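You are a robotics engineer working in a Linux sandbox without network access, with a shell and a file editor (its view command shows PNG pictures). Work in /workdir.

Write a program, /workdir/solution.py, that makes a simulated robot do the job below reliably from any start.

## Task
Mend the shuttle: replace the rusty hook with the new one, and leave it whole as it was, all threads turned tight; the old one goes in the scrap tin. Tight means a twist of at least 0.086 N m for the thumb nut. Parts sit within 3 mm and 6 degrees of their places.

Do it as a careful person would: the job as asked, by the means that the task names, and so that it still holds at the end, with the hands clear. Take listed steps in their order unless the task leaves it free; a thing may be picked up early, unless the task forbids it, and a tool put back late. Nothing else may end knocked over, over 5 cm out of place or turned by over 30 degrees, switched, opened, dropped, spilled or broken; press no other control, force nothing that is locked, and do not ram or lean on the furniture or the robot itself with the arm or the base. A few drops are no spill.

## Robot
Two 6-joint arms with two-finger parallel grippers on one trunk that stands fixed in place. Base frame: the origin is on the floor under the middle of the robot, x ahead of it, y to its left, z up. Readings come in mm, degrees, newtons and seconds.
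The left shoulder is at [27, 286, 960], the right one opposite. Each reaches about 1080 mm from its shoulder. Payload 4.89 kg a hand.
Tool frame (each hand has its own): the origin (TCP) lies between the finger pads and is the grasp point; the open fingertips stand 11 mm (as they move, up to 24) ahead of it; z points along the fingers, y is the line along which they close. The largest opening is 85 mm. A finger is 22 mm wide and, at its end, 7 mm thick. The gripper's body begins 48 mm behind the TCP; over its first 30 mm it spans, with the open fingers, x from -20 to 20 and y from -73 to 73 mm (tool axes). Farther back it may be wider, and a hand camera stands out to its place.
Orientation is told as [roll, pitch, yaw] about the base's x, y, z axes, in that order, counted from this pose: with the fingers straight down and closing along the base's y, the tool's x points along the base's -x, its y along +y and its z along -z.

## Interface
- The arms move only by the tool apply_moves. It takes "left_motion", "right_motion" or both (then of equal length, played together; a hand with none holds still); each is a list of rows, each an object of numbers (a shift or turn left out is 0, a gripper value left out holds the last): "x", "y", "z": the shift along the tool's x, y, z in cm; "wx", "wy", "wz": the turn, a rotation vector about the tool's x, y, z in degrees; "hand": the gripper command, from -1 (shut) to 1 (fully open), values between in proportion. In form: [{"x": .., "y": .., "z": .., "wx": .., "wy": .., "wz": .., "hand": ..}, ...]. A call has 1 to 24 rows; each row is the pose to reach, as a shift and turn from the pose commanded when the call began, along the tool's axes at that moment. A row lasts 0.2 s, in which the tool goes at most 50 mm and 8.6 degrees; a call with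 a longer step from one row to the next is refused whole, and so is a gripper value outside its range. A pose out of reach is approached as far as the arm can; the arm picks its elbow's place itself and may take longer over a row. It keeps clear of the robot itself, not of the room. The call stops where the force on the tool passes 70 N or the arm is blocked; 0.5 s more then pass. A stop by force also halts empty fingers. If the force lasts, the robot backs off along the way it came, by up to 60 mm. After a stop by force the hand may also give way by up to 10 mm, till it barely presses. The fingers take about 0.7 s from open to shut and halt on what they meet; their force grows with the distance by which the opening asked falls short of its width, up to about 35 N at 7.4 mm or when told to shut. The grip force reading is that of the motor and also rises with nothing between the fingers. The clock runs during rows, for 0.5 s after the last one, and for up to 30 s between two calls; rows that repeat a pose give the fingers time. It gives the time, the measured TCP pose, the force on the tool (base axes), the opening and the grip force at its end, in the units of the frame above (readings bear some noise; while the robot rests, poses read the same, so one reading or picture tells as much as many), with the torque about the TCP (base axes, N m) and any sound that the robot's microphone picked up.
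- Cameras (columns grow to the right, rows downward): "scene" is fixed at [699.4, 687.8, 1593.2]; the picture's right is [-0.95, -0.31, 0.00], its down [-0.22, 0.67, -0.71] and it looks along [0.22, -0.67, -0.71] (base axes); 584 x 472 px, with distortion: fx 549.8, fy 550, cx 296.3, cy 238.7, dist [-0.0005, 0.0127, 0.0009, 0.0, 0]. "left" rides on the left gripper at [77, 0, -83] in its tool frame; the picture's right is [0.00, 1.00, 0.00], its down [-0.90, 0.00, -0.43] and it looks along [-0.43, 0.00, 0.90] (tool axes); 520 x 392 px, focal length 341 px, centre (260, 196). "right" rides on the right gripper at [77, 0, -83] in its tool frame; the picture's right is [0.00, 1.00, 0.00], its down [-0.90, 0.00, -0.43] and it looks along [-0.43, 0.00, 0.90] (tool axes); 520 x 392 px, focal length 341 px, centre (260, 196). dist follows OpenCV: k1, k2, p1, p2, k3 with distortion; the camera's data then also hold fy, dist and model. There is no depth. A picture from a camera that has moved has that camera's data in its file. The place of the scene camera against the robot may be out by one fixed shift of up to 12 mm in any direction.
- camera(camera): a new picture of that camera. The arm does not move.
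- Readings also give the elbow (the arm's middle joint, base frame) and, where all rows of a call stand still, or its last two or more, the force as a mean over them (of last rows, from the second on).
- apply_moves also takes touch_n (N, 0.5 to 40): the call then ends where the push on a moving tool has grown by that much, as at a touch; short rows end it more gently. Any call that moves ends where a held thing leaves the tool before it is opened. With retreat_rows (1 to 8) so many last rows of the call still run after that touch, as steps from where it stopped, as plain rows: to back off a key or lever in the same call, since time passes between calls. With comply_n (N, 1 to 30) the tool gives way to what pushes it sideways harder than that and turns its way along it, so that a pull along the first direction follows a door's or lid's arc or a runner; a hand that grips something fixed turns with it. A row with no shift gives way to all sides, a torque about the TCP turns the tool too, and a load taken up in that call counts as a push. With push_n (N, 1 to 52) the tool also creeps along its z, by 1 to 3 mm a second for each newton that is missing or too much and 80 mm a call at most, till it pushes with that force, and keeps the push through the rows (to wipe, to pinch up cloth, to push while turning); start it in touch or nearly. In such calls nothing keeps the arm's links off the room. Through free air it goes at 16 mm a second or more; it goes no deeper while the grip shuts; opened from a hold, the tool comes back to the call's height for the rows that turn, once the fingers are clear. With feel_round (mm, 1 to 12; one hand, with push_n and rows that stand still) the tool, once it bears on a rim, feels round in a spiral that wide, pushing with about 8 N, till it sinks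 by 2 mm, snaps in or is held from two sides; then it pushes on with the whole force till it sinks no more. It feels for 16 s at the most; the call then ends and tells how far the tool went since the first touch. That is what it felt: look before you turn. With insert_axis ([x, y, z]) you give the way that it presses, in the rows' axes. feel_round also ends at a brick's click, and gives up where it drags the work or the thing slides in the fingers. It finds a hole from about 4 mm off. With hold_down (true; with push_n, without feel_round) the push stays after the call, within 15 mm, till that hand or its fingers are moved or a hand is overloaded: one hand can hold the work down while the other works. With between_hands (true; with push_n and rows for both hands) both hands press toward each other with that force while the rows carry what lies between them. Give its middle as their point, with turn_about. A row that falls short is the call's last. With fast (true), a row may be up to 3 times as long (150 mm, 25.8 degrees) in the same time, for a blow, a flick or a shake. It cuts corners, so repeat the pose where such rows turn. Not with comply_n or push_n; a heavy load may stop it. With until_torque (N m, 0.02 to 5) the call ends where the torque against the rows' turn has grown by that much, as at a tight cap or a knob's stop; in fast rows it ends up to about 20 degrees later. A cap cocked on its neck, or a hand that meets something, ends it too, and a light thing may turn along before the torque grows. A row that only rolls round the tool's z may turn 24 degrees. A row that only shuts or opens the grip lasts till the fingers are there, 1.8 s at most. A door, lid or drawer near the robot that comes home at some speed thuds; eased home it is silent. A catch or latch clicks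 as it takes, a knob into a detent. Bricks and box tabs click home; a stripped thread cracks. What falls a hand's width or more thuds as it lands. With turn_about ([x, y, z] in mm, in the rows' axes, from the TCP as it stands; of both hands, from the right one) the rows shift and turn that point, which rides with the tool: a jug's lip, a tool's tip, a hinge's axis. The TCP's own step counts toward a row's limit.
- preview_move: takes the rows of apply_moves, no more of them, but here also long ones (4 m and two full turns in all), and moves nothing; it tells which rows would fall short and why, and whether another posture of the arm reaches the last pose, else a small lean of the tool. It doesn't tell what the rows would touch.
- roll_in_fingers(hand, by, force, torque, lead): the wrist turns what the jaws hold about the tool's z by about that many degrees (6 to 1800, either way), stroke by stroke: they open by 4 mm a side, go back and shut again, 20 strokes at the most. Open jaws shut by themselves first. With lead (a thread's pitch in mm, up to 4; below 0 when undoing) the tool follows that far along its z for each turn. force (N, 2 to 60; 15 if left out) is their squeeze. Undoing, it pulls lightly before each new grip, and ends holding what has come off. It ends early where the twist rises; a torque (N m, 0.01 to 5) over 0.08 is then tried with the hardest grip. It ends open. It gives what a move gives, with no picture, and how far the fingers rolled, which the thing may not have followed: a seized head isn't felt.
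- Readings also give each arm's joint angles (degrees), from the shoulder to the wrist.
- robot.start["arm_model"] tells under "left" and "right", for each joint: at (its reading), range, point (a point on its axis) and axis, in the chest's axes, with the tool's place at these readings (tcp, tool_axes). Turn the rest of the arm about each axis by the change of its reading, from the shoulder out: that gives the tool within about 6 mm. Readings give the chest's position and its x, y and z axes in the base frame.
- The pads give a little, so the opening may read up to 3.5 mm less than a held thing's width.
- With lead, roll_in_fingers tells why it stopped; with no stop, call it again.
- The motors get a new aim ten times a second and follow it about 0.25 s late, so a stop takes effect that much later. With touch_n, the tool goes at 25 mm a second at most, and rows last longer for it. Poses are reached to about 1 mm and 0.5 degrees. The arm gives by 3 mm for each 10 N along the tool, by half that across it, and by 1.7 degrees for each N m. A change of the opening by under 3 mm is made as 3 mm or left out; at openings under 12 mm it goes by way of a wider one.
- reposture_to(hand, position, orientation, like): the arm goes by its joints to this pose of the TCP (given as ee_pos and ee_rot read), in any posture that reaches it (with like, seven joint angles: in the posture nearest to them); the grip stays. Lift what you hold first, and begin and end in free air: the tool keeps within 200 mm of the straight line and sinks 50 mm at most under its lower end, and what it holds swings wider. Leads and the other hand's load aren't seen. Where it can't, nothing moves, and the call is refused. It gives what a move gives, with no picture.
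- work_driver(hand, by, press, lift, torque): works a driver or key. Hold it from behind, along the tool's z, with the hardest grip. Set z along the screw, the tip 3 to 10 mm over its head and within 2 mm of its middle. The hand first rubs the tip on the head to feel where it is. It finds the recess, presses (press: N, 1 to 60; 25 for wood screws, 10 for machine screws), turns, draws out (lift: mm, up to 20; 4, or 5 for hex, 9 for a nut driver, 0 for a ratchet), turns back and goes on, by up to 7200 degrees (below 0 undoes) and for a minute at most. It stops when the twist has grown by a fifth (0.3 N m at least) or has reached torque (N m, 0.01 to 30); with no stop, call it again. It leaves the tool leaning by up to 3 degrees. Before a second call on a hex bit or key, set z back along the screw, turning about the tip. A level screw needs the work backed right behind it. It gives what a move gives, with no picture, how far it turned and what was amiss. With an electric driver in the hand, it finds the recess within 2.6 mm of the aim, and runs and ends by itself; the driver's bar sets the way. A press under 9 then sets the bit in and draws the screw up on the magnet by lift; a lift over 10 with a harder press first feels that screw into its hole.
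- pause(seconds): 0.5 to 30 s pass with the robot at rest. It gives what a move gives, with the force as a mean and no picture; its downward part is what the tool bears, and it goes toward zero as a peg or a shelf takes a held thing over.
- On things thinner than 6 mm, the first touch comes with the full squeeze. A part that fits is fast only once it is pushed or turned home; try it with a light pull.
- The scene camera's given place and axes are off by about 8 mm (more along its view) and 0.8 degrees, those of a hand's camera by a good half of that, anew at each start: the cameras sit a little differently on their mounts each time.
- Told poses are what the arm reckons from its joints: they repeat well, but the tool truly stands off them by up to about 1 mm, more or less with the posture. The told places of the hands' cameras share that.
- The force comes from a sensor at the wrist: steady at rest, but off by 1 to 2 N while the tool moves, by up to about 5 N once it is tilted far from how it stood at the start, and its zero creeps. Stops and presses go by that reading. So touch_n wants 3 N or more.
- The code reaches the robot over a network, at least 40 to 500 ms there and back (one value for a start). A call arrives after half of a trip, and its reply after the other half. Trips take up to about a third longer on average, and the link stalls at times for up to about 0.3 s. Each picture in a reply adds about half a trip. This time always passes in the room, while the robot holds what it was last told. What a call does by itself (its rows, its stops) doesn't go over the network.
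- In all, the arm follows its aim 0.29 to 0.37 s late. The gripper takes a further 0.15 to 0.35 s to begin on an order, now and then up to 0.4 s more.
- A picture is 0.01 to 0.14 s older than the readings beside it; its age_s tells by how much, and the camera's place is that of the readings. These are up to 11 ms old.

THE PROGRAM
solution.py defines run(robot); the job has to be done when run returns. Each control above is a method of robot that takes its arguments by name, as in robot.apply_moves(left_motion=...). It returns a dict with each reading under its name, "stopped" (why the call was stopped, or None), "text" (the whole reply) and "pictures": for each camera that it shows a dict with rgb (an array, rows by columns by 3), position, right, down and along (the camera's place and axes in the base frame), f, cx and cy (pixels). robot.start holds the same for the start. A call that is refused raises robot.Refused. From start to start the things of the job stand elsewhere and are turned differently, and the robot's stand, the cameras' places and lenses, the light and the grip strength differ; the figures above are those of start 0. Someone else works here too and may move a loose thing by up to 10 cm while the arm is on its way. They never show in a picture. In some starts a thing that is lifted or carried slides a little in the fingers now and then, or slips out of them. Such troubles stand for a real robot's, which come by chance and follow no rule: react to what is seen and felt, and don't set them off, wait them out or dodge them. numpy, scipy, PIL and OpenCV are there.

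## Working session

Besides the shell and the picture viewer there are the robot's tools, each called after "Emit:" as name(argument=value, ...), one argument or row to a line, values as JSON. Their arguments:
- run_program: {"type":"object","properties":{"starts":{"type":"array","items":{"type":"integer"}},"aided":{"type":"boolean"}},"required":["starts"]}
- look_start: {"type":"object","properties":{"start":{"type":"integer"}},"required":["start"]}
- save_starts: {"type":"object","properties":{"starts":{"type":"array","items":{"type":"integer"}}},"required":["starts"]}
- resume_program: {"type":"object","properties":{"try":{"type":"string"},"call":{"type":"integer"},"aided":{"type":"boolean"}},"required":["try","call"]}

Start 0 reads:
time_s: 0.0
left_ee_pos: [536.2, 163.3, 1115.8]
left_ee_rot: [0.0, 0.0, 0.0]
left_ft_force: [0.0, 0.0, 0.0]
left_wrist_torque: [0.0, 0.0, 0.0]
left_width: 85.2
left_finger_force: 0.0
left_joint angles: [14.0, 4.4, 0.0, 89.4, 93.8, 90.0, 14.0]
left_elbow: [89.9, 404.9, 1384.0]
right_ee_pos: [583.1, -199.2, 1054.3]
right_ee_rot: [0.0, 0.0, -0.1]
right_ft_force: [0.0, 0.0, 0.0]
right_wrist_torque: [0.0, 0.0, 0.0]
right_width: 85.2
right_finger_force: 0.0
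right_joint angles: [9.3, 9.3, 0.0, 92.9, 102.2, 90.0, 9.4]
right_elbow: [127.1, -402.2, 1378.9]
chest position: [0.1, 0.2, 959.9]
chest axes: [[1.0, -0.0002, 0.0], [0.0002, 1.0, 0.0], [0.0, 0.0, 1.0]]
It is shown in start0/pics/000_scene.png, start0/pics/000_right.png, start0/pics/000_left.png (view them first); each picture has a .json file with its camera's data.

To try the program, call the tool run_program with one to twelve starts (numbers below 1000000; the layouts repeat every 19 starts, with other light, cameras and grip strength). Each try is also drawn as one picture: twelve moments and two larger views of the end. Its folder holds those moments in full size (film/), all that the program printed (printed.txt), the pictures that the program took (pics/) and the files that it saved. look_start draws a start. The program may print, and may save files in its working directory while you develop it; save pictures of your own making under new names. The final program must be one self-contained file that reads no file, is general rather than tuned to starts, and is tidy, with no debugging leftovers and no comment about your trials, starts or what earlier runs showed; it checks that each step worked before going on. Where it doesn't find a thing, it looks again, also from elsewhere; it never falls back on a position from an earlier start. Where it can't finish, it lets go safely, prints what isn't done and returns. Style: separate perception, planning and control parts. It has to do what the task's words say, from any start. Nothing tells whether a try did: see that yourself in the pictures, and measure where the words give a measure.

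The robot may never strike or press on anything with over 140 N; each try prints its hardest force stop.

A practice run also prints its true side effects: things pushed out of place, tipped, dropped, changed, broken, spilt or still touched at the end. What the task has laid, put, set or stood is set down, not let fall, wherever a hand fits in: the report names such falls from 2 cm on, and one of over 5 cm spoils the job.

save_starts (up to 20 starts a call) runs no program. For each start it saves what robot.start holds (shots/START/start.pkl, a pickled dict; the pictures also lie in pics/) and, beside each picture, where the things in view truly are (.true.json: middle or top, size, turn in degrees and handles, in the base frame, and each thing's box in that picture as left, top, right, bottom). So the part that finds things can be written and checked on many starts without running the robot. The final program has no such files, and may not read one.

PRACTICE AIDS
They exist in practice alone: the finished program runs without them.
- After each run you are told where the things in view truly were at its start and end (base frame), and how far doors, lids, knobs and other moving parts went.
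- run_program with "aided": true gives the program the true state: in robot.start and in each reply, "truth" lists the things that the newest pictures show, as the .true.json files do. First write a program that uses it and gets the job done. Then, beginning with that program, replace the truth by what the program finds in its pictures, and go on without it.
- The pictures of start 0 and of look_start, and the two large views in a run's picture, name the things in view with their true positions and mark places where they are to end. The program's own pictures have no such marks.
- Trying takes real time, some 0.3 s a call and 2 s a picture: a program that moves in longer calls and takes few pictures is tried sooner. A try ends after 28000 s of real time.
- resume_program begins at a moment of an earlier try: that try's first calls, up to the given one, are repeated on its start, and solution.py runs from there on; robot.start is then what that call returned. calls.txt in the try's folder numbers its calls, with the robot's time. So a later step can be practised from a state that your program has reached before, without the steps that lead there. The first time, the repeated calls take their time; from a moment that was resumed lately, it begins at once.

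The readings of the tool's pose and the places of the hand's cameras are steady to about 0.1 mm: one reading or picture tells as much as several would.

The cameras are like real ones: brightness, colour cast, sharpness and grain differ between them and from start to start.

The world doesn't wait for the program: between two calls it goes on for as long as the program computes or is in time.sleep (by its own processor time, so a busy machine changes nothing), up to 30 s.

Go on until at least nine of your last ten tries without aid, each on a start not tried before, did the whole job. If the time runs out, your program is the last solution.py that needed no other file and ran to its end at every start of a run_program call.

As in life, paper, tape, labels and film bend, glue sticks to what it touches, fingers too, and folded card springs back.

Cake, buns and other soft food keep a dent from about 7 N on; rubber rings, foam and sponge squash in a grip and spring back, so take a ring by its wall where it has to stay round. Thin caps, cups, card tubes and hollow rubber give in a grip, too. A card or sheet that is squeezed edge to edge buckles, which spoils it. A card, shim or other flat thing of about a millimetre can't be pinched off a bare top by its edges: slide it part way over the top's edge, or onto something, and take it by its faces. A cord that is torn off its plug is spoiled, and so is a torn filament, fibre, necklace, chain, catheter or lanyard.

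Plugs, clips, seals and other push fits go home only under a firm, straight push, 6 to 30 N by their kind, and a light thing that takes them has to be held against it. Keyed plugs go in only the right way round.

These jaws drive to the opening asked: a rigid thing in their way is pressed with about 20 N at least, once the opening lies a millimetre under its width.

```bash
cd /workdir; ls -laR . | head -50; cat start0/pics/*.json; nproc; free -g; python3 -c "import sys; print(sys.version)"; pip list 2>/dev/null
```

```text
.:
total 16
drwxr-xr-x  4 agent agent 4096 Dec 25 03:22 .
drwxr-xr-x 22 root  root  4096 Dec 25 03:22 ..
drwxr-xr-x  2 agent agent 4096 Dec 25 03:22 pics
drwxr-xr-x  3 agent agent 4096 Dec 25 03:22 start0

./pics:
total 8
drwxr-xr-x 2 agent agent 4096 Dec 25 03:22 .
drwxr-xr-x 4 agent agent 4096 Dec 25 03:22 ..

./start0:
total 12
drwxr-xr-x 3 agent agent 4096 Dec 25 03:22 .
drwxr-xr-x 4 agent agent 4096 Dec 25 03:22 ..
drwxr-xr-x 2 agent agent 4096 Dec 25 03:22 pics

./start0/pics:
total 940
drwxr-xr-x 2 agent agent   4096 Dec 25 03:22 .
drwxr-xr-x 3 agent agent   4096 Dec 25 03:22 ..
-rw-r--r-- 1 agent agent    192 Jan  1  1970 000_left.json
-rw-r--r-- 1 agent agent 251498 Jan  1  1970 000_left.png
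-rw-r--r-- 1 agent agent    190 Jan  1  1970 000_right.json
-rw-r--r-- 1 agent agent 260834 Jan  1  1970 000_right.png
-rw-r--r-- 1 agent agent    272 Jan  1  1970 000_scene.json
-rw-r--r-- 1 agent agent 423348 Jan  1  1970 000_scene.png
{"position": [458.8, 162.4, 1198.6], "right": [0.0003, 1.0, 0.0012], "down": [0.9025, -0.0009, 0.4308], "along": [0.4308, 0.0009, -0.9025], "f": 341.1, "cx": 260.0, "cy": 196.0, "age_s": 0.07}{"position": [505.8, -199.3, 1137.1], "right": [0.0034, 1.0, 0.001], "down": [0.9029, -0.0035, 0.43], "along": [0.43, -0.0005, -0.9029], "f": 341.1, "cx": 260.0, "cy": 196.0, "age_s": 0.085}{"position": [699.4, 687.8, 1593.2], "right": [-0.9503, -0.3113, 0.0], "down": [-0.2195, 0.6703, -0.7088], "along": [0.2206, -0.6736, -0.7054], "f": 549.8, "cx": 296.3, "cy": 238.7, "fy": 550.0, "dist": [-0.0005, 0.0127, 0.0009, 0.0, 0], "model": "radial", "age_s": 0.075}2
               total        used        free      shared  buff/cache   available
Mem:               3           0           3           0           0           3
Swap:              0           0           0
3.13.15 (main, Aug  5 2026, 12:25:43) [GCC 15.3.0]
```

View /workdir/start0/pics/000_scene.png

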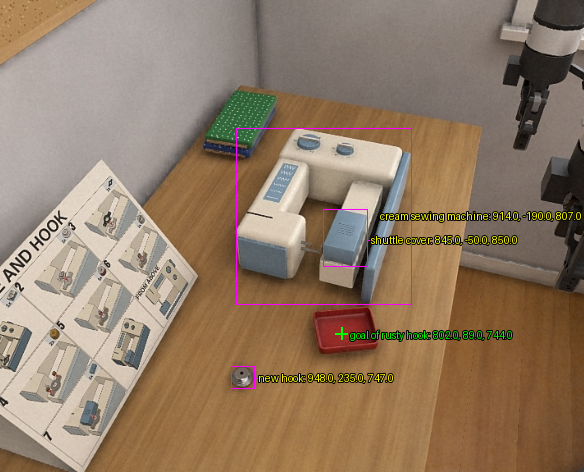

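View /workdir/start0/pics/000_right.png

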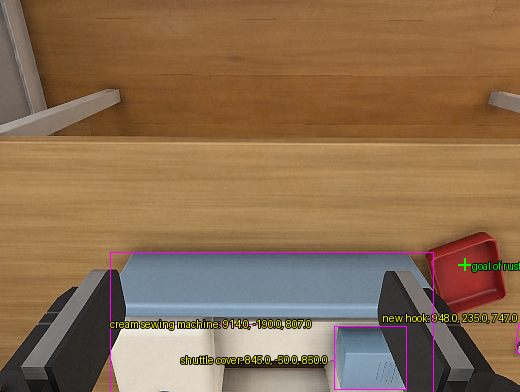

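View /workdir/start0/pics/000_left.png

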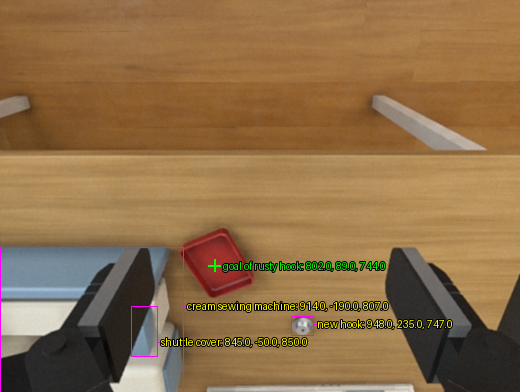

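Emit:
save_starts(
  starts=[0,1,2,3,4,5,6,7,8,9,10,11,12,13,14,15,16,17,18],
)

```text
shots/0: start.pkl, pics/000_scene.true.json, pics/000_right.true.json, pics/000_left.true.json
shots/1: start.pkl, pics/000_scene.true.json, pics/000_right.true.json, pics/000_left.true.json
shots/2: start.pkl, pics/000_scene.true.json, pics/000_right.true.json, pics/000_left.true.json
shots/3: start.pkl, pics/000_scene.true.json, pics/000_right.true.json, pics/000_left.true.json
shots/4: start.pkl, pics/000_scene.true.json, pics/000_right.true.json, pics/000_left.true.json
shots/5: start.pkl, pics/000_scene.true.json, pics/000_right.true.json, pics/000_left.true.json
shots/6: start.pkl, pics/000_scene.true.json, pics/000_right.true.json, pics/000_left.true.json
shots/7: start.pkl, pics/000_scene.true.json, pics/000_right.true.json, pics/000_left.true.json
shots/8: start.pkl, pics/000_scene.true.json, pics/000_right.true.json, pics/000_left.true.json
shots/9: start.pkl, pics/000_scene.true.json, pics/000_right.true.json, pics/000_left.true.json
shots/10: start.pkl, pics/000_scene.true.json, pics/000_right.true.json, pics/000_left.true.json
shots/11: start.pkl, pics/000_scene.true.json, pics/000_right.true.json, pics/000_left.true.json
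shots/12: start.pkl, pics/000_scene.true.json, pics/000_right.true.json, pics/000_left.true.json
shots/13: start.pkl, pics/000_scene.true.json, pics/000_right.true.json, pics/000_left.true.json
shots/14: start.pkl, pics/000_scene.true.json, pics/000_right.true.json, pics/000_left.true.json
shots/15: start.pkl, pics/000_scene.true.json, pics/000_right.true.json, pics/000_left.true.json
shots/16: start.pkl, pics/000_scene.true.json, pics/000_right.true.json, pics/000_left.true.json
shots/17: start.pkl, pics/000_scene.true.json, pics/000_right.true.json, pics/000_left.true.json
shots/18: start.pkl, pics/000_scene.true.json, pics/000_right.true.json, pics/000_left.true.json
```

```bash
cd /workdir; ls -R shots | head -40; python3 -c "
import numpy, scipy, cv2, PIL; print(numpy.__version__, scipy.__version__, cv2.__version__, PIL.__version__)
try:
    import matplotlib; print('mpl')
except Exception as e: print(e)
"; which gcc g++
```

```text
shots:
0
1
10
11
12
13
14
15
16
17
18
2
3
4
5
6
7
8
9

shots/0:
pics
start.pkl

shots/0/pics:
000_left.json
000_left.png
000_left.true.json
000_right.json
000_right.png
000_right.true.json
000_scene.json
000_scene.png
000_scene.true.json

shots/1:
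pics
start.pkl

2.3.5 1.16.1 4.12.0 12.3.0
No module named 'matplotlib'which: no gcc in (/usr/local/sbin:/usr/local/bin:/usr/sbin:/usr/bin:/sbin:/bin)
which: no g++ in (/usr/local/sbin:/usr/local/bin:/usr/sbin:/usr/bin:/sbin:/bin)
```

```bash
cd /workdir; cat shots/0/pics/000_scene.true.json; echo; python3 -c "
import pickle
d=pickle.load(open('shots/0/start.pkl','rb'))
for k,v in d.items():
    if k=='pictures':
        for c,p in v.items(): print(c,{a:(b if a!='rgb' else b.shape) for a,b in p.items()})
    else: print(k,repr(v))
"
python3 -c "
from PIL import Image
for k in range(2):
    W=Image.new('RGB',(584*3,472*3))
    for i in range(9):
        W.paste(Image.open(f'shots/{k*9+i+1}/pics/000_scene.png'),((i%3)*584,(i//3)*472))
    W.save(f'/tmp/m{k}.png')
"
```

```text
{"time_s": 0.0, "things": [{"name": "new hook", "centre": [948.0, 235.0, 747.0], "size": [40.0, 38.0, 15.0], "yaw": -19.0, "tilt": 0, "foot_top_z": [740.0, 755.0], "box": [231, 366, 254, 388]}, {"name": "shuttle cover", "centre": [845.0, -50.0, 850.0], "size": [104.0, 58.0, 40.0], "yaw": -90.0, "tilt": 0, "foot_top_z": [830.0, 870.0], "box": [323, 209, 367, 266]}, {"name": "scrap tin", "top": [802.0, 89.0, 744.0], "size": [104.0, 79.0], "yaw": 25.0}, {"name": "cream sewing machine", "centre": [914.0, -190.0, 807.0], "size": [400.0, 282.0, 134.0], "yaw": -90.0, "tilt": 0, "foot_top_z": [740.0, 874.0], "box": [236, 128, 411, 304]}]}
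stopped None
text 'time_s: 0.0\nleft_ee_pos: [536.2, 163.3, 1115.8]\nleft_ee_rot: [0.0, 0.0, 0.0]\nleft_ft_force: [0.0, 0.0, 0.0]\nleft_wrist_torque: [0.0, 0.0, 0.0]\nleft_width: 85.2\nleft_finger_force: 0.0\nleft_joint angles: [14.0, 4.4, 0.0, 89.4, 93.8, 90.0, 14.0]\nleft_elbow: [89.9, 404.9, 1384.0]\nright_ee_pos: [583.1, -199.2, 1054.3]\nright_ee_rot: [0.0, 0.0, -0.1]\nright_ft_force: [0.0, 0.0, 0.0]\nright_wrist_torque: [0.0, 0.0, 0.0]\nright_width: 85.2\nright_finger_force: 0.0\nright_joint angles: [9.3, 9.3, 0.0, 92.9, 102.2, 90.0, 9.4]\nright_elbow: [127.1, -402.2, 1378.9]\nchest position: [0.1, 0.2, 959.9]\nchest axes: [[1.0, -0.0002, 0.0], [0.0002, 1.0, 0.0], [0.0, 0.0, 1.0]]'
time_s 0.0
left_ee_pos [536.2, 163.3, 1115.8]
left_ee_rot [0.0, 0.0, 0.0]
left_ft_force [0.0, 0.0, 0.0]
left_wrist_torque [0.0, 0.0, 0.0]
left_width 85.2
left_finger_force 0.0
left_joint angles [14.0, 4.4, 0.0, 89.4, 93.8, 90.0, 14.0]
left_elbow [89.9, 404.9, 1384.0]
right_ee_pos [583.1, -199.2, 1054.3]
right_ee_rot [0.0, 0.0, -0.1]
right_ft_force [0.0, 0.0, 0.0]
right_wrist_torque [0.0, 0.0, 0.0]
right_width 85.2
right_finger_force 0.0
right_joint angles [9.3, 9.3, 0.0, 92.9, 102.2, 90.0, 9.4]
right_elbow [127.1, -402.2, 1378.9]
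chest position [0.1, 0.2, 959.9]
chest axes [[1.0, -0.0002, 0.0], [0.0002, 1.0, 0.0], [0.0, 0.0, 1.0]]
scene {'position': array([ 699.4,  687.8, 1593.2]), 'right': array([-0.9503, -0.3113,  0.    ]), 'down': array([-0.2195,  0.6703, -0.7088]), 'along': array([ 0.2206, -0.6736, -0.7054]), 'f': 549.8, 'cx': 296.3, 'cy': 238.7, 'fy': 550.0, 'dist': array([-0.0005,  0.0127,  0.0009,  0.    ,  0.    ]), 'model': 'radial', 'age_s': 0.075, 'rgb': (472, 584, 3)}
right {'position': array([ 505.8, -199.3, 1137.1]), 'right': array([0.0034, 1.    , 0.001 ]), 'down': array([ 0.9029, -0.0035,  0.43  ]), 'along': array([ 4.300e-01, -5.000e-04, -9.029e-01]), 'f': 341.1, 'cx': 260.0, 'cy': 196.0, 'age_s': 0.085, 'rgb': (392, 520, 3)}
left {'position': array([ 458.8,  162.4, 1198.6]), 'right': array([3.0e-04, 1.0e+00, 1.2e-03]), 'down': array([ 9.025e-01, -9.000e-04,  4.308e-01]), 'along': array([ 4.308e-01,  9.000e-04, -9.025e-01]), 'f': 341.1, 'cx': 260.0, 'cy': 196.0, 'age_s': 0.07, 'rgb': (392, 520, 3)}
arm_model {'left': {'at': [13.99, 4.41, 0.0, 89.38, 93.83, 90.0, 14.02], 'range': [[-170.0, 170.0], [-95.0, 112.0], [0.0, 0.0], [2.0, 164.0], [-66.0, 273.0], [-170.0, 170.0], [-175.0, 175.0]], 'point': [[60.0, 420.0, 0.0], [26.7, 286.1, 0.0], [26.7, 286.1, 0.0], [90.0, 405.3, 423.7], [469.6, 310.8, 397.8], [438.9, 187.5, 397.8], [536.0, 163.3, 297.9]], 'axis': [[0.0, 0.0, -1.0], [0.2417, 0.9704, 0.0], [0.0, 0.0, 0.0], [0.2417, 0.9704, 0.0], [-0.2417, -0.9704, 0.0], [0.9704, -0.2417, 0.0007], [-0.0007, 0.0002, 1.0]], 'slides': [False, False, False, False, False, False, False], 'tcp': [536.1, 163.3, 155.9], 'tool_axes': [[-1.0, -0.0006, -0.0007], [-0.0006, 1.0, -0.0002], [0.0007, -0.0002, -1.0]]}, 'right': {'at': [9.27, 9.3, 0.0, 92.92, 102.22, 90.03, 9.38], 'range': [[-170.0, 170.0], [-95.0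, 112.0], [0.0, 0.0], [2.0, 164.0], [-66.0, 273.0], [-170.0, 170.0], [-175.0, 175.0]], 'point': [[60.0, -420.0, 0.0], [37.8, -283.8, 0.0], [37.8, -283.8, 0.0], [126.7, -402.0, 419.4], [504.8, -340.3, 336.4], [484.3, -215.0, 336.4], [583.0, -198.9, 236.4]], 'axis': [[0.0, 0.0, 1.0], [-0.1611, 0.9869, 0.0], [0.0, 0.0, 0.0], [-0.1611, 0.9869, 0.0], [0.1611, -0.9869, 0.0], [-0.9869, -0.1611, 0.0001], [0.0, -0.0006, -1.0]], 'slides': [False, False, False, False, False, False, False], 'tcp': [583.0, -199.0, 94.3], 'tool_axes': [[-1.0, 0.002, 0.0], [0.002, 1.0, -0.0006], [0.0, -0.0006, -1.0]]}}
```

View /tmp/m0.png

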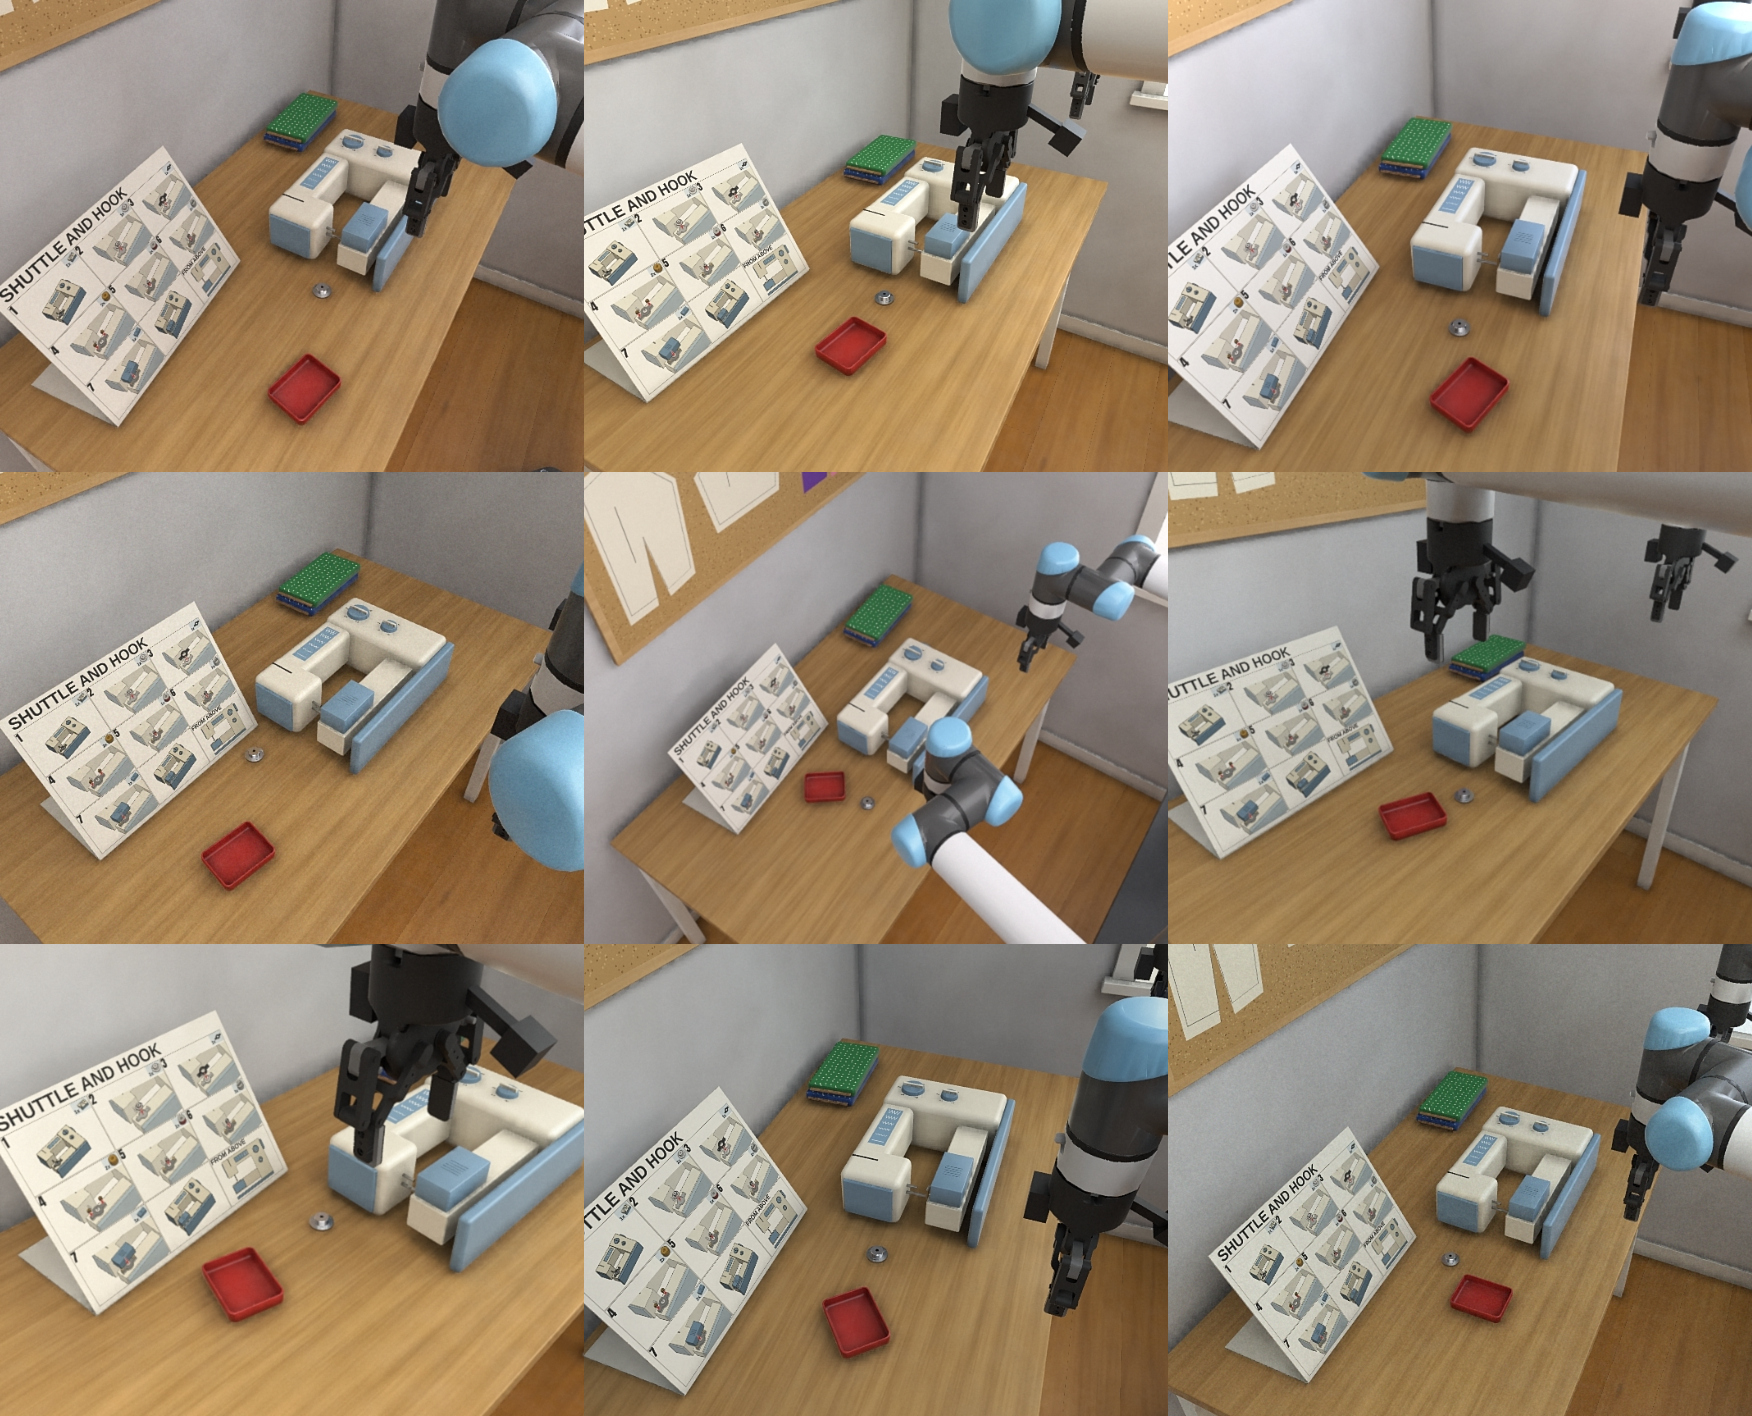

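View /tmp/m1.png

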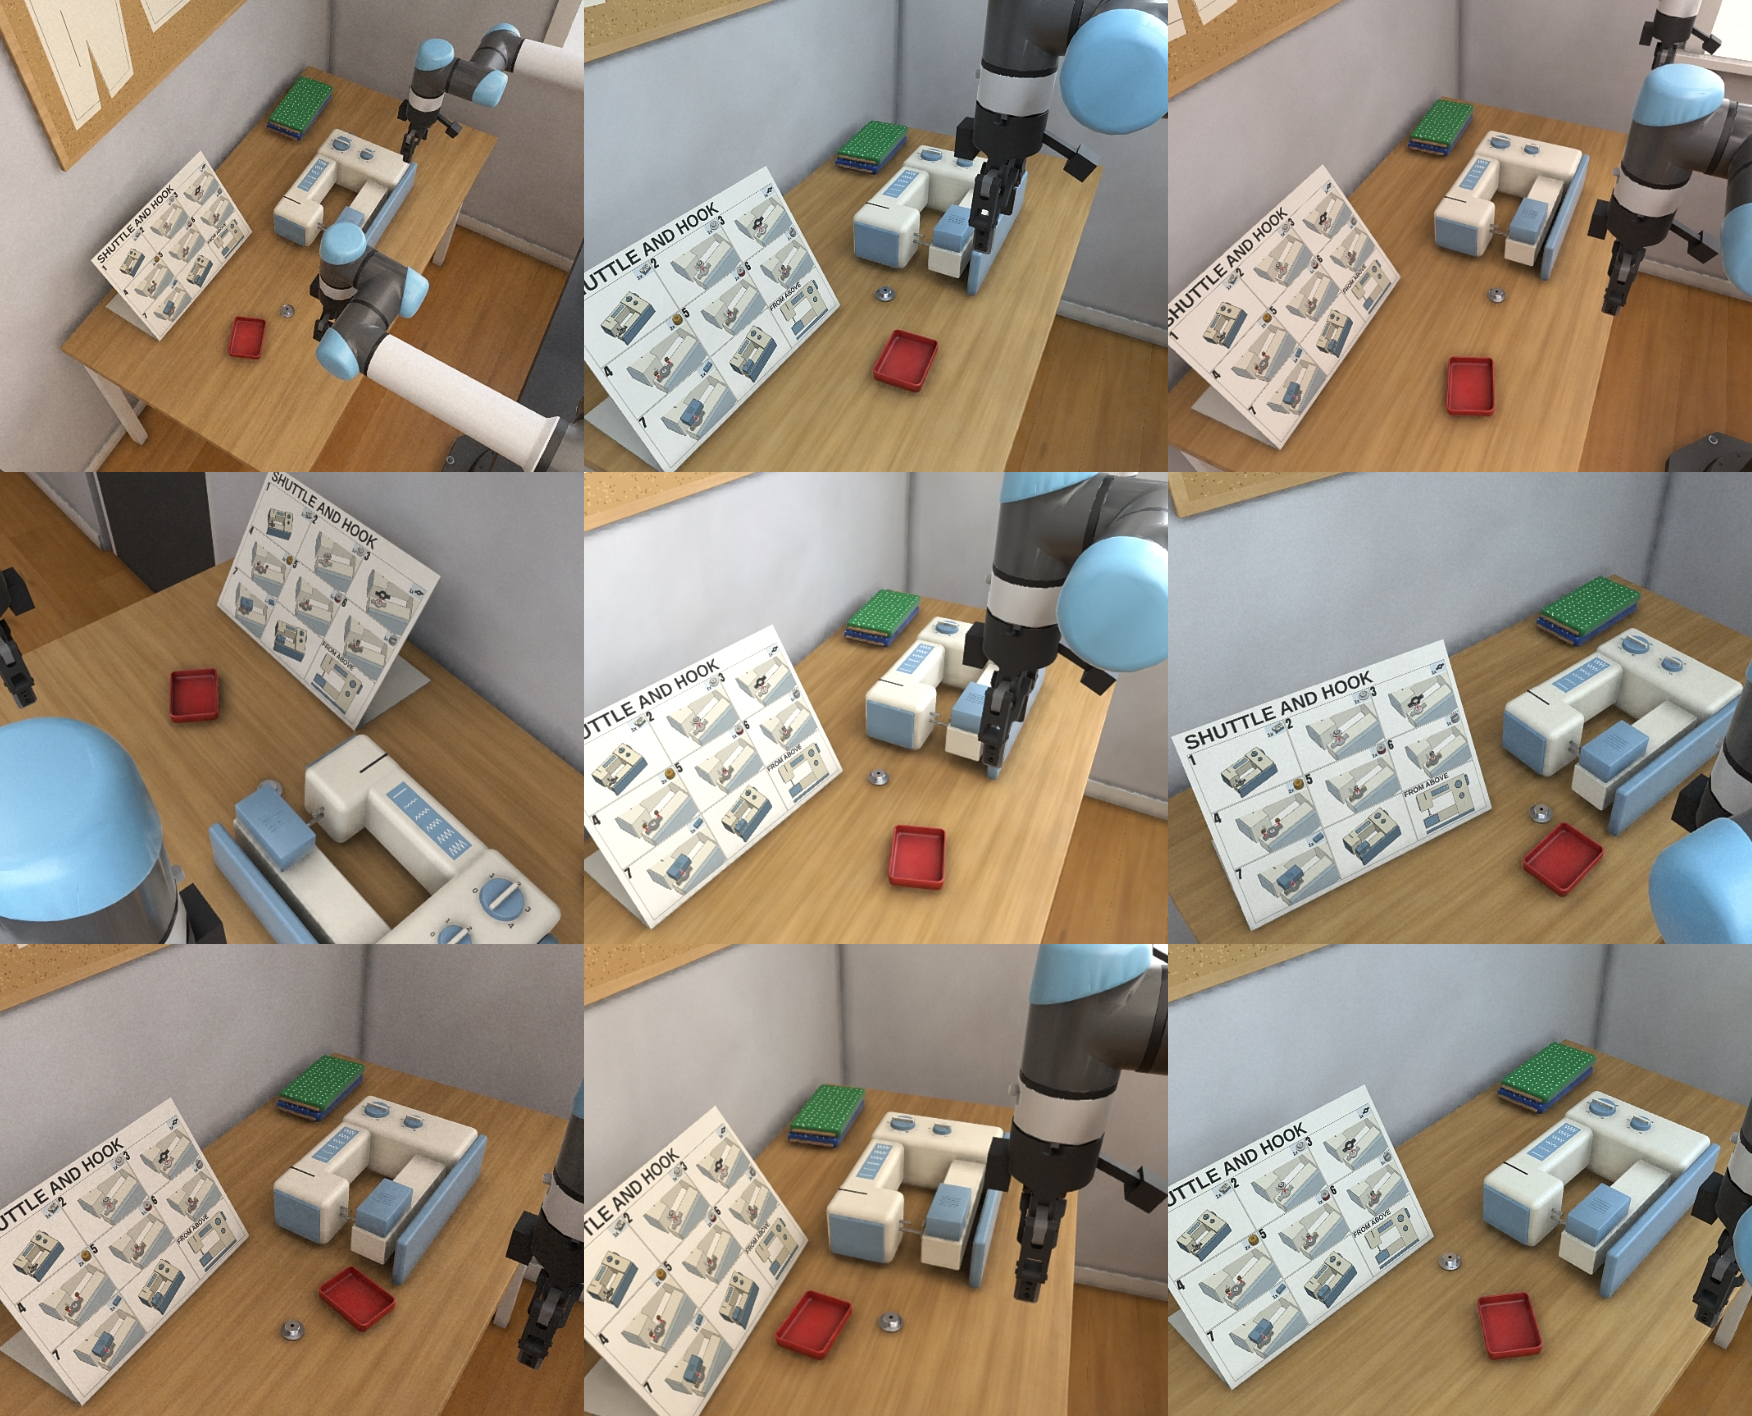

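```bash
cd /workdir; python3 -c "
import json,pickle
for i in range(19):
    T={}
    for c in ('scene','left','right'):
        for t in json.load(open(f'shots/{i}/pics/000_{c}.true.json'))['things']: T[t['name']]=t
    d=pickle.load(open(f'shots/{i}/start.pkl','rb'))
    print(i, ' | '.join(f\"{n[:7]} {t.get('centre',t.get('top'))} {t['yaw']}\" for n,t in sorted(T.items())))
    print('     ',d['left_ee_pos'],d['left_ee_rot'],d['right_ee_pos'],d['right_ee_rot'],d['chest position'],d['pictures']['left']['f'],d['pictures']['left']['rgb'].shape, [t['size'] for n,t in sorted(T.items())] if i<3 else '', list(d['pictures']['left'].keys()) if i<2 else '')
"
```

```text
0 cream s [914.0, -190.0, 807.0] -90.0 | new hoo [948.0, 235.0, 747.0] -19.0 | scrap t [802.0, 89.0, 744.0] 25.0 | shuttle [845.0, -50.0, 850.0] -90.0
      [536.2, 163.3, 1115.8] [0.0, 0.0, 0.0] [583.1, -199.2, 1054.3] [0.0, 0.0, -0.1] [0.1, 0.2, 959.9] 341.1 (392, 520, 3) [[400.0, 282.0, 134.0], [40.0, 38.0, 15.0], [104.0, 79.0], [104.0, 58.0, 40.0]] ['position', 'right', 'down', 'along', 'f', 'cx', 'cy', 'age_s', 'rgb']
1 cream s [764.0, -190.0, 807.0] -90.0 | new hoo [730.0, 64.0, 747.0] -103.0 | scrap t [646.0, 283.0, 751.0] -102.0 | shuttle [695.0, -50.0, 850.0] -90.0
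      [529.7, 182.8, 1144.2] [-0.1, 0.1, 0.0] [632.9, -289.3, 1081.4] [0.0, 0.0, 0.0] [0.1, 0.0, 960.1] 341.1 (392, 520, 3) [[400.0, 282.0, 134.0], [40.0, 38.0, 15.0], [110.0, 85.0, 22.0], [104.0, 58.0, 40.0]] ['position', 'right', 'down', 'along', 'f', 'cx', 'cy', 'age_s', 'rgb']
2 cream s [764.0, -290.0, 807.0] -90.0 | new hoo [773.0, -26.0, 747.0] 97.0 | scrap t [756.0, 125.0, 751.0] -99.0 | shuttle [695.0, -150.0, 850.0] -90.0
      [537.8, 158.1, 1116.8] [0.0, 0.0, 0.0] [521.0, -339.5, 1092.2] [0.0, 0.0, 0.0] [-0.1, -0.0, 960.1] 341.1 (392, 520, 3) [[400.0, 282.0, 134.0], [40.0, 38.0, 15.0], [110.0, 85.0, 22.0], [104.0, 58.0, 40.0]] 
3 new hoo [822.0, 38.0, 747.0] -49.0 | scrap t [758.0, 170.0, 751.0] -110.0 | shuttle [745.0, -100.0, 850.0] -90.0
      [544.2, 130.5, 1045.7] [-0.1, 0.0, -0.1] [518.7, -211.2, 1134.9] [0.0, -0.1, 0.1] [0.1, -0.0, 959.8] 341.1 (392, 520, 3)  
4 new hoo [971.0, -2.0, 747.0] 103.0 | scrap t [832.0, 191.0, 744.0] -99.0 | shuttle [845.0, -150.0, 850.0] -90.0
      [465.8, 90.8, 1143.3] [0.0, 0.0, -0.1] [507.0, -239.1, 1052.7] [0.0, 0.0, 0.0] [-0.1, 0.1, 959.9] 341.1 (392, 520, 3)  
5 new hoo [807.0, 27.0, 747.0] -26.0 | scrap t [928.0, 55.0, 744.0] -142.0 | shuttle [795.0, -150.0, 850.0] -90.0
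      [545.9, 126.4, 1077.1] [0.0, 0.0, 0.0] [570.3, -323.8, 1151.1] [0.1, 0.0, 0.0] [0.1, 0.1, 959.9] 341.1 (392, 520, 3)  
6 cream s [714.0, -240.0, 807.0] -90.0 | new hoo [697.0, 31.0, 747.0] 18.0 | scrap t [730.0, 144.0, 751.0] 64.0 | shuttle [645.0, -100.0, 850.0] -90.0
      [581.9, 194.7, 1150.4] [0.0, 0.0, 0.0] [477.8, -293.4, 1092.6] [0.0, 0.0, 0.0] [-0.1, -0.1, 960.3] 341.1 (392, 520, 3)  
7 cream s [714.0, -240.0, 807.0] -90.0 | new hoo [795.0, 23.0, 747.0] 167.0 | scrap t [776.0, 205.0, 744.0] -15.0 | shuttle [645.0, -100.0, 850.0] -90.0
      [513.4, 224.7, 1154.4] [0.0, 0.0, 0.0] [524.1, -331.2, 1151.0] [0.0, 0.0, -0.1] [-0.1, -0.2, 960.0] 341.1 (392, 520, 3)  
8 new hoo [897.0, 84.0, 747.0] -29.0 | scrap t [880.0, 240.0, 751.0] -48.0 | shuttle [795.0, -50.0, 850.0] -90.0
      [609.5, 292.8, 1058.6] [0.0, 0.0, 0.0] [528.0, -187.0, 1128.0] [0.0, 0.1, 0.1] [0.1, -0.1, 960.0] 341.1 (392, 520, 3)  
9 new hoo [916.0, 49.0, 747.0] 160.0 | scrap t [806.0, 128.0, 744.0] -178.0 | shuttle [795.0, -100.0, 850.0] -90.0
      [546.6, 123.3, 1114.2] [0.0, 0.0, 0.0] [509.6, -330.0, 1126.5] [0.0, 0.0, 0.0] [-0.1, 0.1, 959.8] 341.1 (392, 520, 3)  
10 cream s [814.0, -290.0, 807.0] -90.0 | new hoo [781.0, 107.0, 747.0] -151.0 | scrap t [827.0, 231.0, 751.0] -67.0 | shuttle [745.0, -150.0, 850.0] -90.0
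      [575.5, 243.0, 1101.2] [0.0, 0.0, 0.0] [635.4, -274.9, 1111.0] [0.0, 0.0, 0.0] [0.1, -0.1, 960.1] 341.1 (392, 520, 3)  
11 cream s [764.0, -190.0, 807.0] -90.0 | new hoo [786.0, 84.0, 747.0] -92.0 | scrap t [676.0, 230.0, 751.0] -86.0 | shuttle [695.0, -50.0, 850.0] -90.0
      [549.8, 285.0, 1100.7] [0.0, 0.0, 0.0] [551.4, -223.2, 1150.3] [0.0, -0.1, 0.0] [0.0, -0.2, 959.9] 341.1 (392, 520, 3)  
12 cream s [814.0, -190.0, 807.0] -90.0 | new hoo [765.0, 90.0, 747.0] -135.0 | scrap t [736.0, 319.0, 751.0] -69.0 | shuttle [745.0, -50.0, 850.0] -90.0
      [547.4, 268.8, 1058.8] [0.0, 0.0, 0.0] [566.4, -307.6, 1086.6] [0.0, 0.0, 0.0] [0.0, 0.1, 960.0] 341.1 (392, 520, 3)  
13 new hoo [813.0, -43.0, 747.0] 93.0 | scrap t [826.0, 198.0, 751.0] -122.0 | shuttle [745.0, -150.0, 850.0] -90.0
      [551.0, 100.6, 1070.9] [-0.1, -0.1, 0.0] [498.0, -350.0, 1130.1] [0.0, -0.1, 0.1] [0.2, -0.1, 960.0] 341.1 (392, 520, 3)  
14 cream s [764.0, -240.0, 807.0] -90.0 | new hoo [822.0, 51.0, 747.0] -36.0 | scrap t [680.0, 195.0, 751.0] -71.0 | shuttle [695.0, -100.0, 850.0] -90.0
      [566.5, 246.8, 1072.5] [0.0, 0.0, 0.0] [562.8, -251.5, 1100.0] [0.0, 0.0, 0.0] [0.2, -0.1, 959.9] 341.1 (392, 520, 3)  
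15 new hoo [888.0, -35.0, 747.0] -121.0 | scrap t [798.0, 10.0, 751.0] -85.0 | shuttle [845.0, -150.0, 850.0] -90.0
      [542.6, 142.2, 1061.8] [0.0, 0.0, 0.0] [542.5, -270.3, 1115.9] [0.0, 0.1, 0.0] [0.1, -0.2, 959.9] 341.1 (392, 520, 3)  
16 new hoo [878.0, 141.0, 747.0] -48.0 | scrap t [821.0, 31.0, 751.0] -14.0 | shuttle [845.0, -100.0, 850.0] -90.0
      [530.0, 181.8, 1045.4] [0.0, 0.1, 0.1] [537.5, -305.8, 1153.3] [0.0, 0.0, 0.0] [0.2, -0.0, 959.7] 341.1 (392, 520, 3)  
17 cream s [814.0, -190.0, 807.0] -90.0 | new hoo [796.0, 125.0, 747.0] 126.0 | scrap t [908.0, 171.0, 744.0] -96.0 | shuttle [745.0, -50.0, 850.0] -90.0
      [608.4, 284.7, 1064.3] [0.0, 0.1, 0.0] [537.5, -299.1, 1116.0] [0.0, 0.0, 0.0] [0.2, -0.1, 960.0] 341.1 (392, 520, 3)  
18 new hoo [976.0, 117.0, 747.0] 111.0 | scrap t [812.0, 162.0, 751.0] -41.0 | shuttle [795.0, -50.0, 850.0] -90.0
      [535.3, 166.2, 1059.3] [0.0, 0.0, 0.0] [514.8, -220.8, 1144.8] [-0.1, 0.1, 0.1] [-0.1, 0.1, 960.0] 341.1 (392, 520, 3)  
```

```bash
mkdir -p /workdir/dev; cd /workdir; cat > dev/base.py <<'EOF'
import numpy as np, cv2, time
from scipy.spatial.transform import Rotation as Rot
R0 = np.diag([-1.0, 1.0, -1.0])
def rot_of(rpy): return Rot.from_euler('xyz', rpy, degrees=True).as_matrix() @ R0
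def rpy_of(R): return Rot.from_matrix(R @ R0).as_euler('xyz', degrees=True)
def ray(p, u, v):
    d = np.array(p['along']) + np.array(p['right'])*(u-p['cx'])/p['f'] + np.array(p['down'])*(v-p['cy'])/p.get('fy',p['f'])
    return d
def on_plane(p,u,v,z):
    d=ray(p,u,v); o=np.array(p['position']); return o+d*(z-o[2])/d[2]
def project(p,X):
    d=np.asarray(X,float)-np.array(p['position'])
    z=d@np.array(p['along'])
    return np.stack([p['cx']+p['f']*(d@np.array(p['right']))/z, p['cy']+p.get('fy',p['f'])*(d@np.array(p['down']))/z],-1)
class Arm:
    def __init__(s, robot, hand):
        s.robot=robot; s.h=hand; s.r=robot.start
    @property
    def pos(s): return np.array(s.r[s.h+'_ee_pos'],float)
    @property
    def R(s): return rot_of(s.r[s.h+'_ee_rot'])
    def show(s,tag=''):
        r=s.r;h=s.h
        print(tag,'t',r['time_s'],r[h+'_ee_pos'],r[h+'_ee_rot'],'F',r[h+'_ft_force'],'T',r[h+'_wrist_torque'],'w',r[h+'_width'],'g',r[h+'_finger_force'],'stop',r['stopped'])
    def rows(s,rows,**kw):
        s.r=s.robot.apply_moves(**{s.h+'_motion':rows},**kw); return s.r
    def go(s,pos=None,rpy=None,hand=None,step=40.,astep=8.,hold=1,**kw):
        pos=s.pos if pos is None else np.array(pos,float)
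        R1=s.R if rpy is None else rot_of(rpy)
        while True:
            d=s.R.T@(pos-s.pos); w=Rot.from_matrix(s.R.T@R1).as_rotvec(degrees=True)
            n=max(1,int(np.ceil(max(np.linalg.norm(d)/step,np.linalg.norm(w)/astep))))
            m=min(n,24-hold)
            rows=[]
            for i in list(range(1,m+1))+[m]*hold:
                a=i/n
                row=dict(x=d[0]*a/10,y=d[1]*a/10,z=d[2]*a/10,wx=w[0]*a,wy=w[1]*a,wz=w[2]*a)
                row={k:float(v) for k,v in row.items()}
                if hand is not None: row['hand']=hand
                rows.append(row)
            s.rows(rows,**kw)
            if m==n or s.r['stopped']: return s.r
    def grip(s,w,**kw):
        return s.rows([dict(hand=float(np.clip(w/85*2-1,-1,1)))],**kw)
    def pic(s,cam=None):
        cam=cam or s.h
        r=s.robot.camera(camera=cam); return r['pictures'][cam]
EOF
python3 -c "
import sys; sys.path.insert(0,'dev')
from base import *
import pickle
p=pickle.load(open('shots/0/start.pkl','rb'))['pictures']['scene']
for uv in [(197,278),(85,470),(240,87),(480,127),(420,470)]: print(on_plane(p,*uv,740))
"
cat dev/base.py > solution.py; cat >> solution.py <<'EOF'
def run(robot):
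    L=Arm(robot,'left'); R=Arm(robot,'right')
    print(robot.start.get('truth'))
    r=L.go([800,200,1080],[0,-25,0]); print(r['text']); print(r.keys(), r['pictures'].keys())
    L.pic()
    L.go([900,220,1020],[0,-25,0]); L.show(); L.pic()
    for y in (110,220,330):
        L.go([1000,y,990],[0,-25,0]); L.show(); L.pic()
    for y in (330,220,110):
        L.go([970,y,900],[0,-25,0]); L.show(); L.pic()
    L.go([950,110,1000],[0,0,0]); L.show()
    L.go([845,-50,1000],[0,0,0]); L.show(); L.pic()
    L.go([845,-50,920],[0,0,0]); L.show(); L.pic()
    L.go([845,-50,920],[0,0,-90]); L.show(); L.pic()
    L.go([948,235,920],[0,0,0]); L.show(); L.pic()
    L.go([948,235,800],[0,0,0]); L.show(); L.pic()
    L.go([948,235,900],[0,0,0]); L.show()
EOF
```

```text
[1124.33771133   45.14133723  740.        ]
[1119.00232351  456.47627604  740.        ]
[1332.65475598 -695.33009589  740.        ]
[ 619.86634532 -700.76072984  740.        ]
[626.6887687  295.20382564 740.        ]
```

```bash
cd /workdir; cat dev/base.py > solution.py; cat >> solution.py <<'EOF'
def run(robot):
    L=Arm(robot,'left'); R=Arm(robot,'right')
    print(robot.start.get('truth'))
    r=L.go([800,240,1080],[0,-25,0]); print(r['text']); print(r.keys(), r['pictures'].keys())
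    L.go([950,250,1000],[0,-45,0]); L.show(); L.pic()
    for y in (130,250,370):
        L.go([1090,y,1000],[0,-50,0]); L.show(); L.pic()
    for y in (370,250,130):
        L.go([1080,y,920],[0,-50,0]); L.show(); L.pic()
    for y in (130,250,370):
        L.go([1050,y,850],[0,-50,0]); L.show(); L.pic()
    L.go([950,150,1000],[0,0,0]); L.show()
    L.go([845,-50,1000],[0,0,0]); L.show(); L.pic()
    L.go([845,-50,920],[0,0,0]); L.show(); L.pic()
    L.go([845,-50,920],[0,0,-90]); L.show(); L.pic()
    L.go([948,235,920],[0,0,0]); L.show(); L.pic()
    L.go([948,235,800],[0,0,0]); L.show(); L.pic()
    L.go([948,235,900],[0,0,0]); L.show()
EOF
```

```text
(no output)
```

Emit:
run_program(
  starts=[0],
  aided=true,
)

```text
start 0: the program ran to its end; ended at 32 s after 33 calls; force stops 0; side effects: none; picture: runs/002_start0/film.png
truly, at the start (base frame, mm): new hook middle [948.0, 235.0, 747.0], turned -19.0 degrees; shuttle cover middle [845.0, -50.0, 850.0], turned -90.0 degrees; scrap tin top [802.0, 89.0, 744.0], turned 25.0 degrees; cream sewing machine middle [914.0, -190.0, 807.0], turned -90.0 degrees
truly, at the end (base frame, mm): new hook middle [948.0, 235.0, 747.0], turned -19.0 degrees; shuttle cover middle [845.0, -50.0, 850.0], turned -90.0 degrees; scrap tin top [802.0, 89.0, 744.0], turned 25.0 degrees; scrap tin middle [802.0, 89.0, 751.0], turned 25.0 degrees; leaflet middle [1213.0, 260.0, 873.0], turned -89.0 degrees; cream sewing machine middle [914.0, -190.0, 807.0], turned -90.0 degrees
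 [170.0, -170.0]
chest position: [0.1, 0.2, 959.9]
chest axes: [[1.0, 0.0, 0.0001], [0.0, 1.0, 0.0], [-0.0001, 0.0, 1.0]]
dict_keys(['stopped', 'text', 'time_s', 'left_ee_pos', 'left_ee_rot', 'left_ft_force', 'left_wrist_torque', 'left_width', 'left_finger_force', 'left_joint angles', 'left_elbow', 'right_ee_pos', 'right_ee_rot', 'right_ft_force', 'right_wrist_torque', 'right_width', 'right_finger_force', 'right_joint angles', 'right_elbow', "left joints allow a turn about the tool's z of", 'chest position', 'chest axes', 'truth', 'pictures']) dict_keys([])
 t 4.3 [949.8, 250.4, 1000.6] [0.2, -45.2, -0.1] F [1.6, 2.4, -2.5] T [-0.23, -0.15, -0.27] w 85.2 g 0.0 stop None
 t 6.4 [1081.4, 137.3, 1000.0] [-0.3, -49.6, 0.2] F [1.6, 2.5, -2.4] T [-0.22, -0.14, -0.3] w 85.2 g 0.1 stop None
 t 8.0 [1089.8, 250.1, 1000.3] [-0.1, -50.1, 0.0] F [1.8, 2.6, -2.6] T [-0.22, -0.16, -0.31] w 85.2 g 0.1 stop None
 t 9.6 [1089.8, 371.0, 1000.6] [0.1, -50.2, 0.1] F [2.1, 2.3, -2.5] T [-0.2, -0.13, -0.27] w 85.2 g 0.1 stop None
 t 11.2 [1080.0, 369.7, 919.9] [0.2, -50.2, 0.1] F [1.9, 3.0, -2.1] T [-0.26, -0.1, -0.33] w 85.2 g 0.0 stop None
 t 13.0 [1079.4, 249.3, 920.0] [-0.2, -49.7, -0.2] F [1.8, 3.1, -2.5] T [-0.26, -0.15, -0.36] w 85.2 g 0.0 stop None
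 t 14.6 [1079.8, 130.0, 919.7] [-0.1, -50.1, 0.2] F [2.1, 3.2, -2.7] T [-0.29, -0.13, -0.38] w 85.2 g 0.0 stop None
 t 16.0 [1050.1, 129.8, 850.8] [-0.1, -50.2, 0.3] F [2.1, 2.8, -2.6] T [-0.24, -0.13, -0.3] w 85.2 g 0.1 stop None
 t 17.9 [1050.5, 250.2, 850.0] [0.4, -49.6, -0.6] F [1.7, 2.1, -2.9] T [-0.19, -0.19, -0.23] w 85.2 g 0.0 stop None
 t 19.5 [1050.0, 370.7, 850.0] [0.1, -50.2, -0.1] F [1.9, 2.4, -2.5] T [-0.22, -0.14, -0.28] w 85.2 g 0.1 stop None
 t 21.7 [969.6, 195.7, 968.6] [-0.2, -10.8, 0.1] F [0.5, 0.7, -0.7] T [-0.1, 0.05, -0.05] w 85.2 g 0.1 stop None
 t 23.1 [927.7, 117.4, 977.8] [-0.4, -7.6, 0.2] F [0.4, 1.0, -0.8] T [-0.12, 0.06, -0.01] w 85.2 g 0.1 stop None
 t 24.7 [876.2, 18.0, 942.6] [0.0, -3.6, 0.2] F [0.2, 0.8, -0.2] T [-0.09, 0.03, -0.01] w 85.2 g 0.1 stop None
 t 26.7 [859.2, -11.4, 931.4] [0.6, -2.2, -41.7] F [0.1, 0.5, -0.4] T [-0.08, 0.02, -0.02] w 85.2 g 0.0 stop None
 t 28.9 [941.7, 227.3, 919.9] [-0.3, -0.5, -1.2] F [-0.2, -0.1, 0.1] T [0.03, -0.04, 0.01] w 85.2 g 0.1 stop None
 t 30.7 [948.2, 234.8, 800.1] [0.2, 0.1, 0.0] F [-0.1, 0.4, 0.5] T [-0.05, 0.0, 0.0] w 85.2 g 0.0 stop None
 t 32.4 [947.4, 235.4, 900.1] [0.0, 0.0, 0.0] F [0.3, 0.2, -0.8] T [-0.03, 0.03, 0.0] w 85.2 g 0.0 stop None
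```

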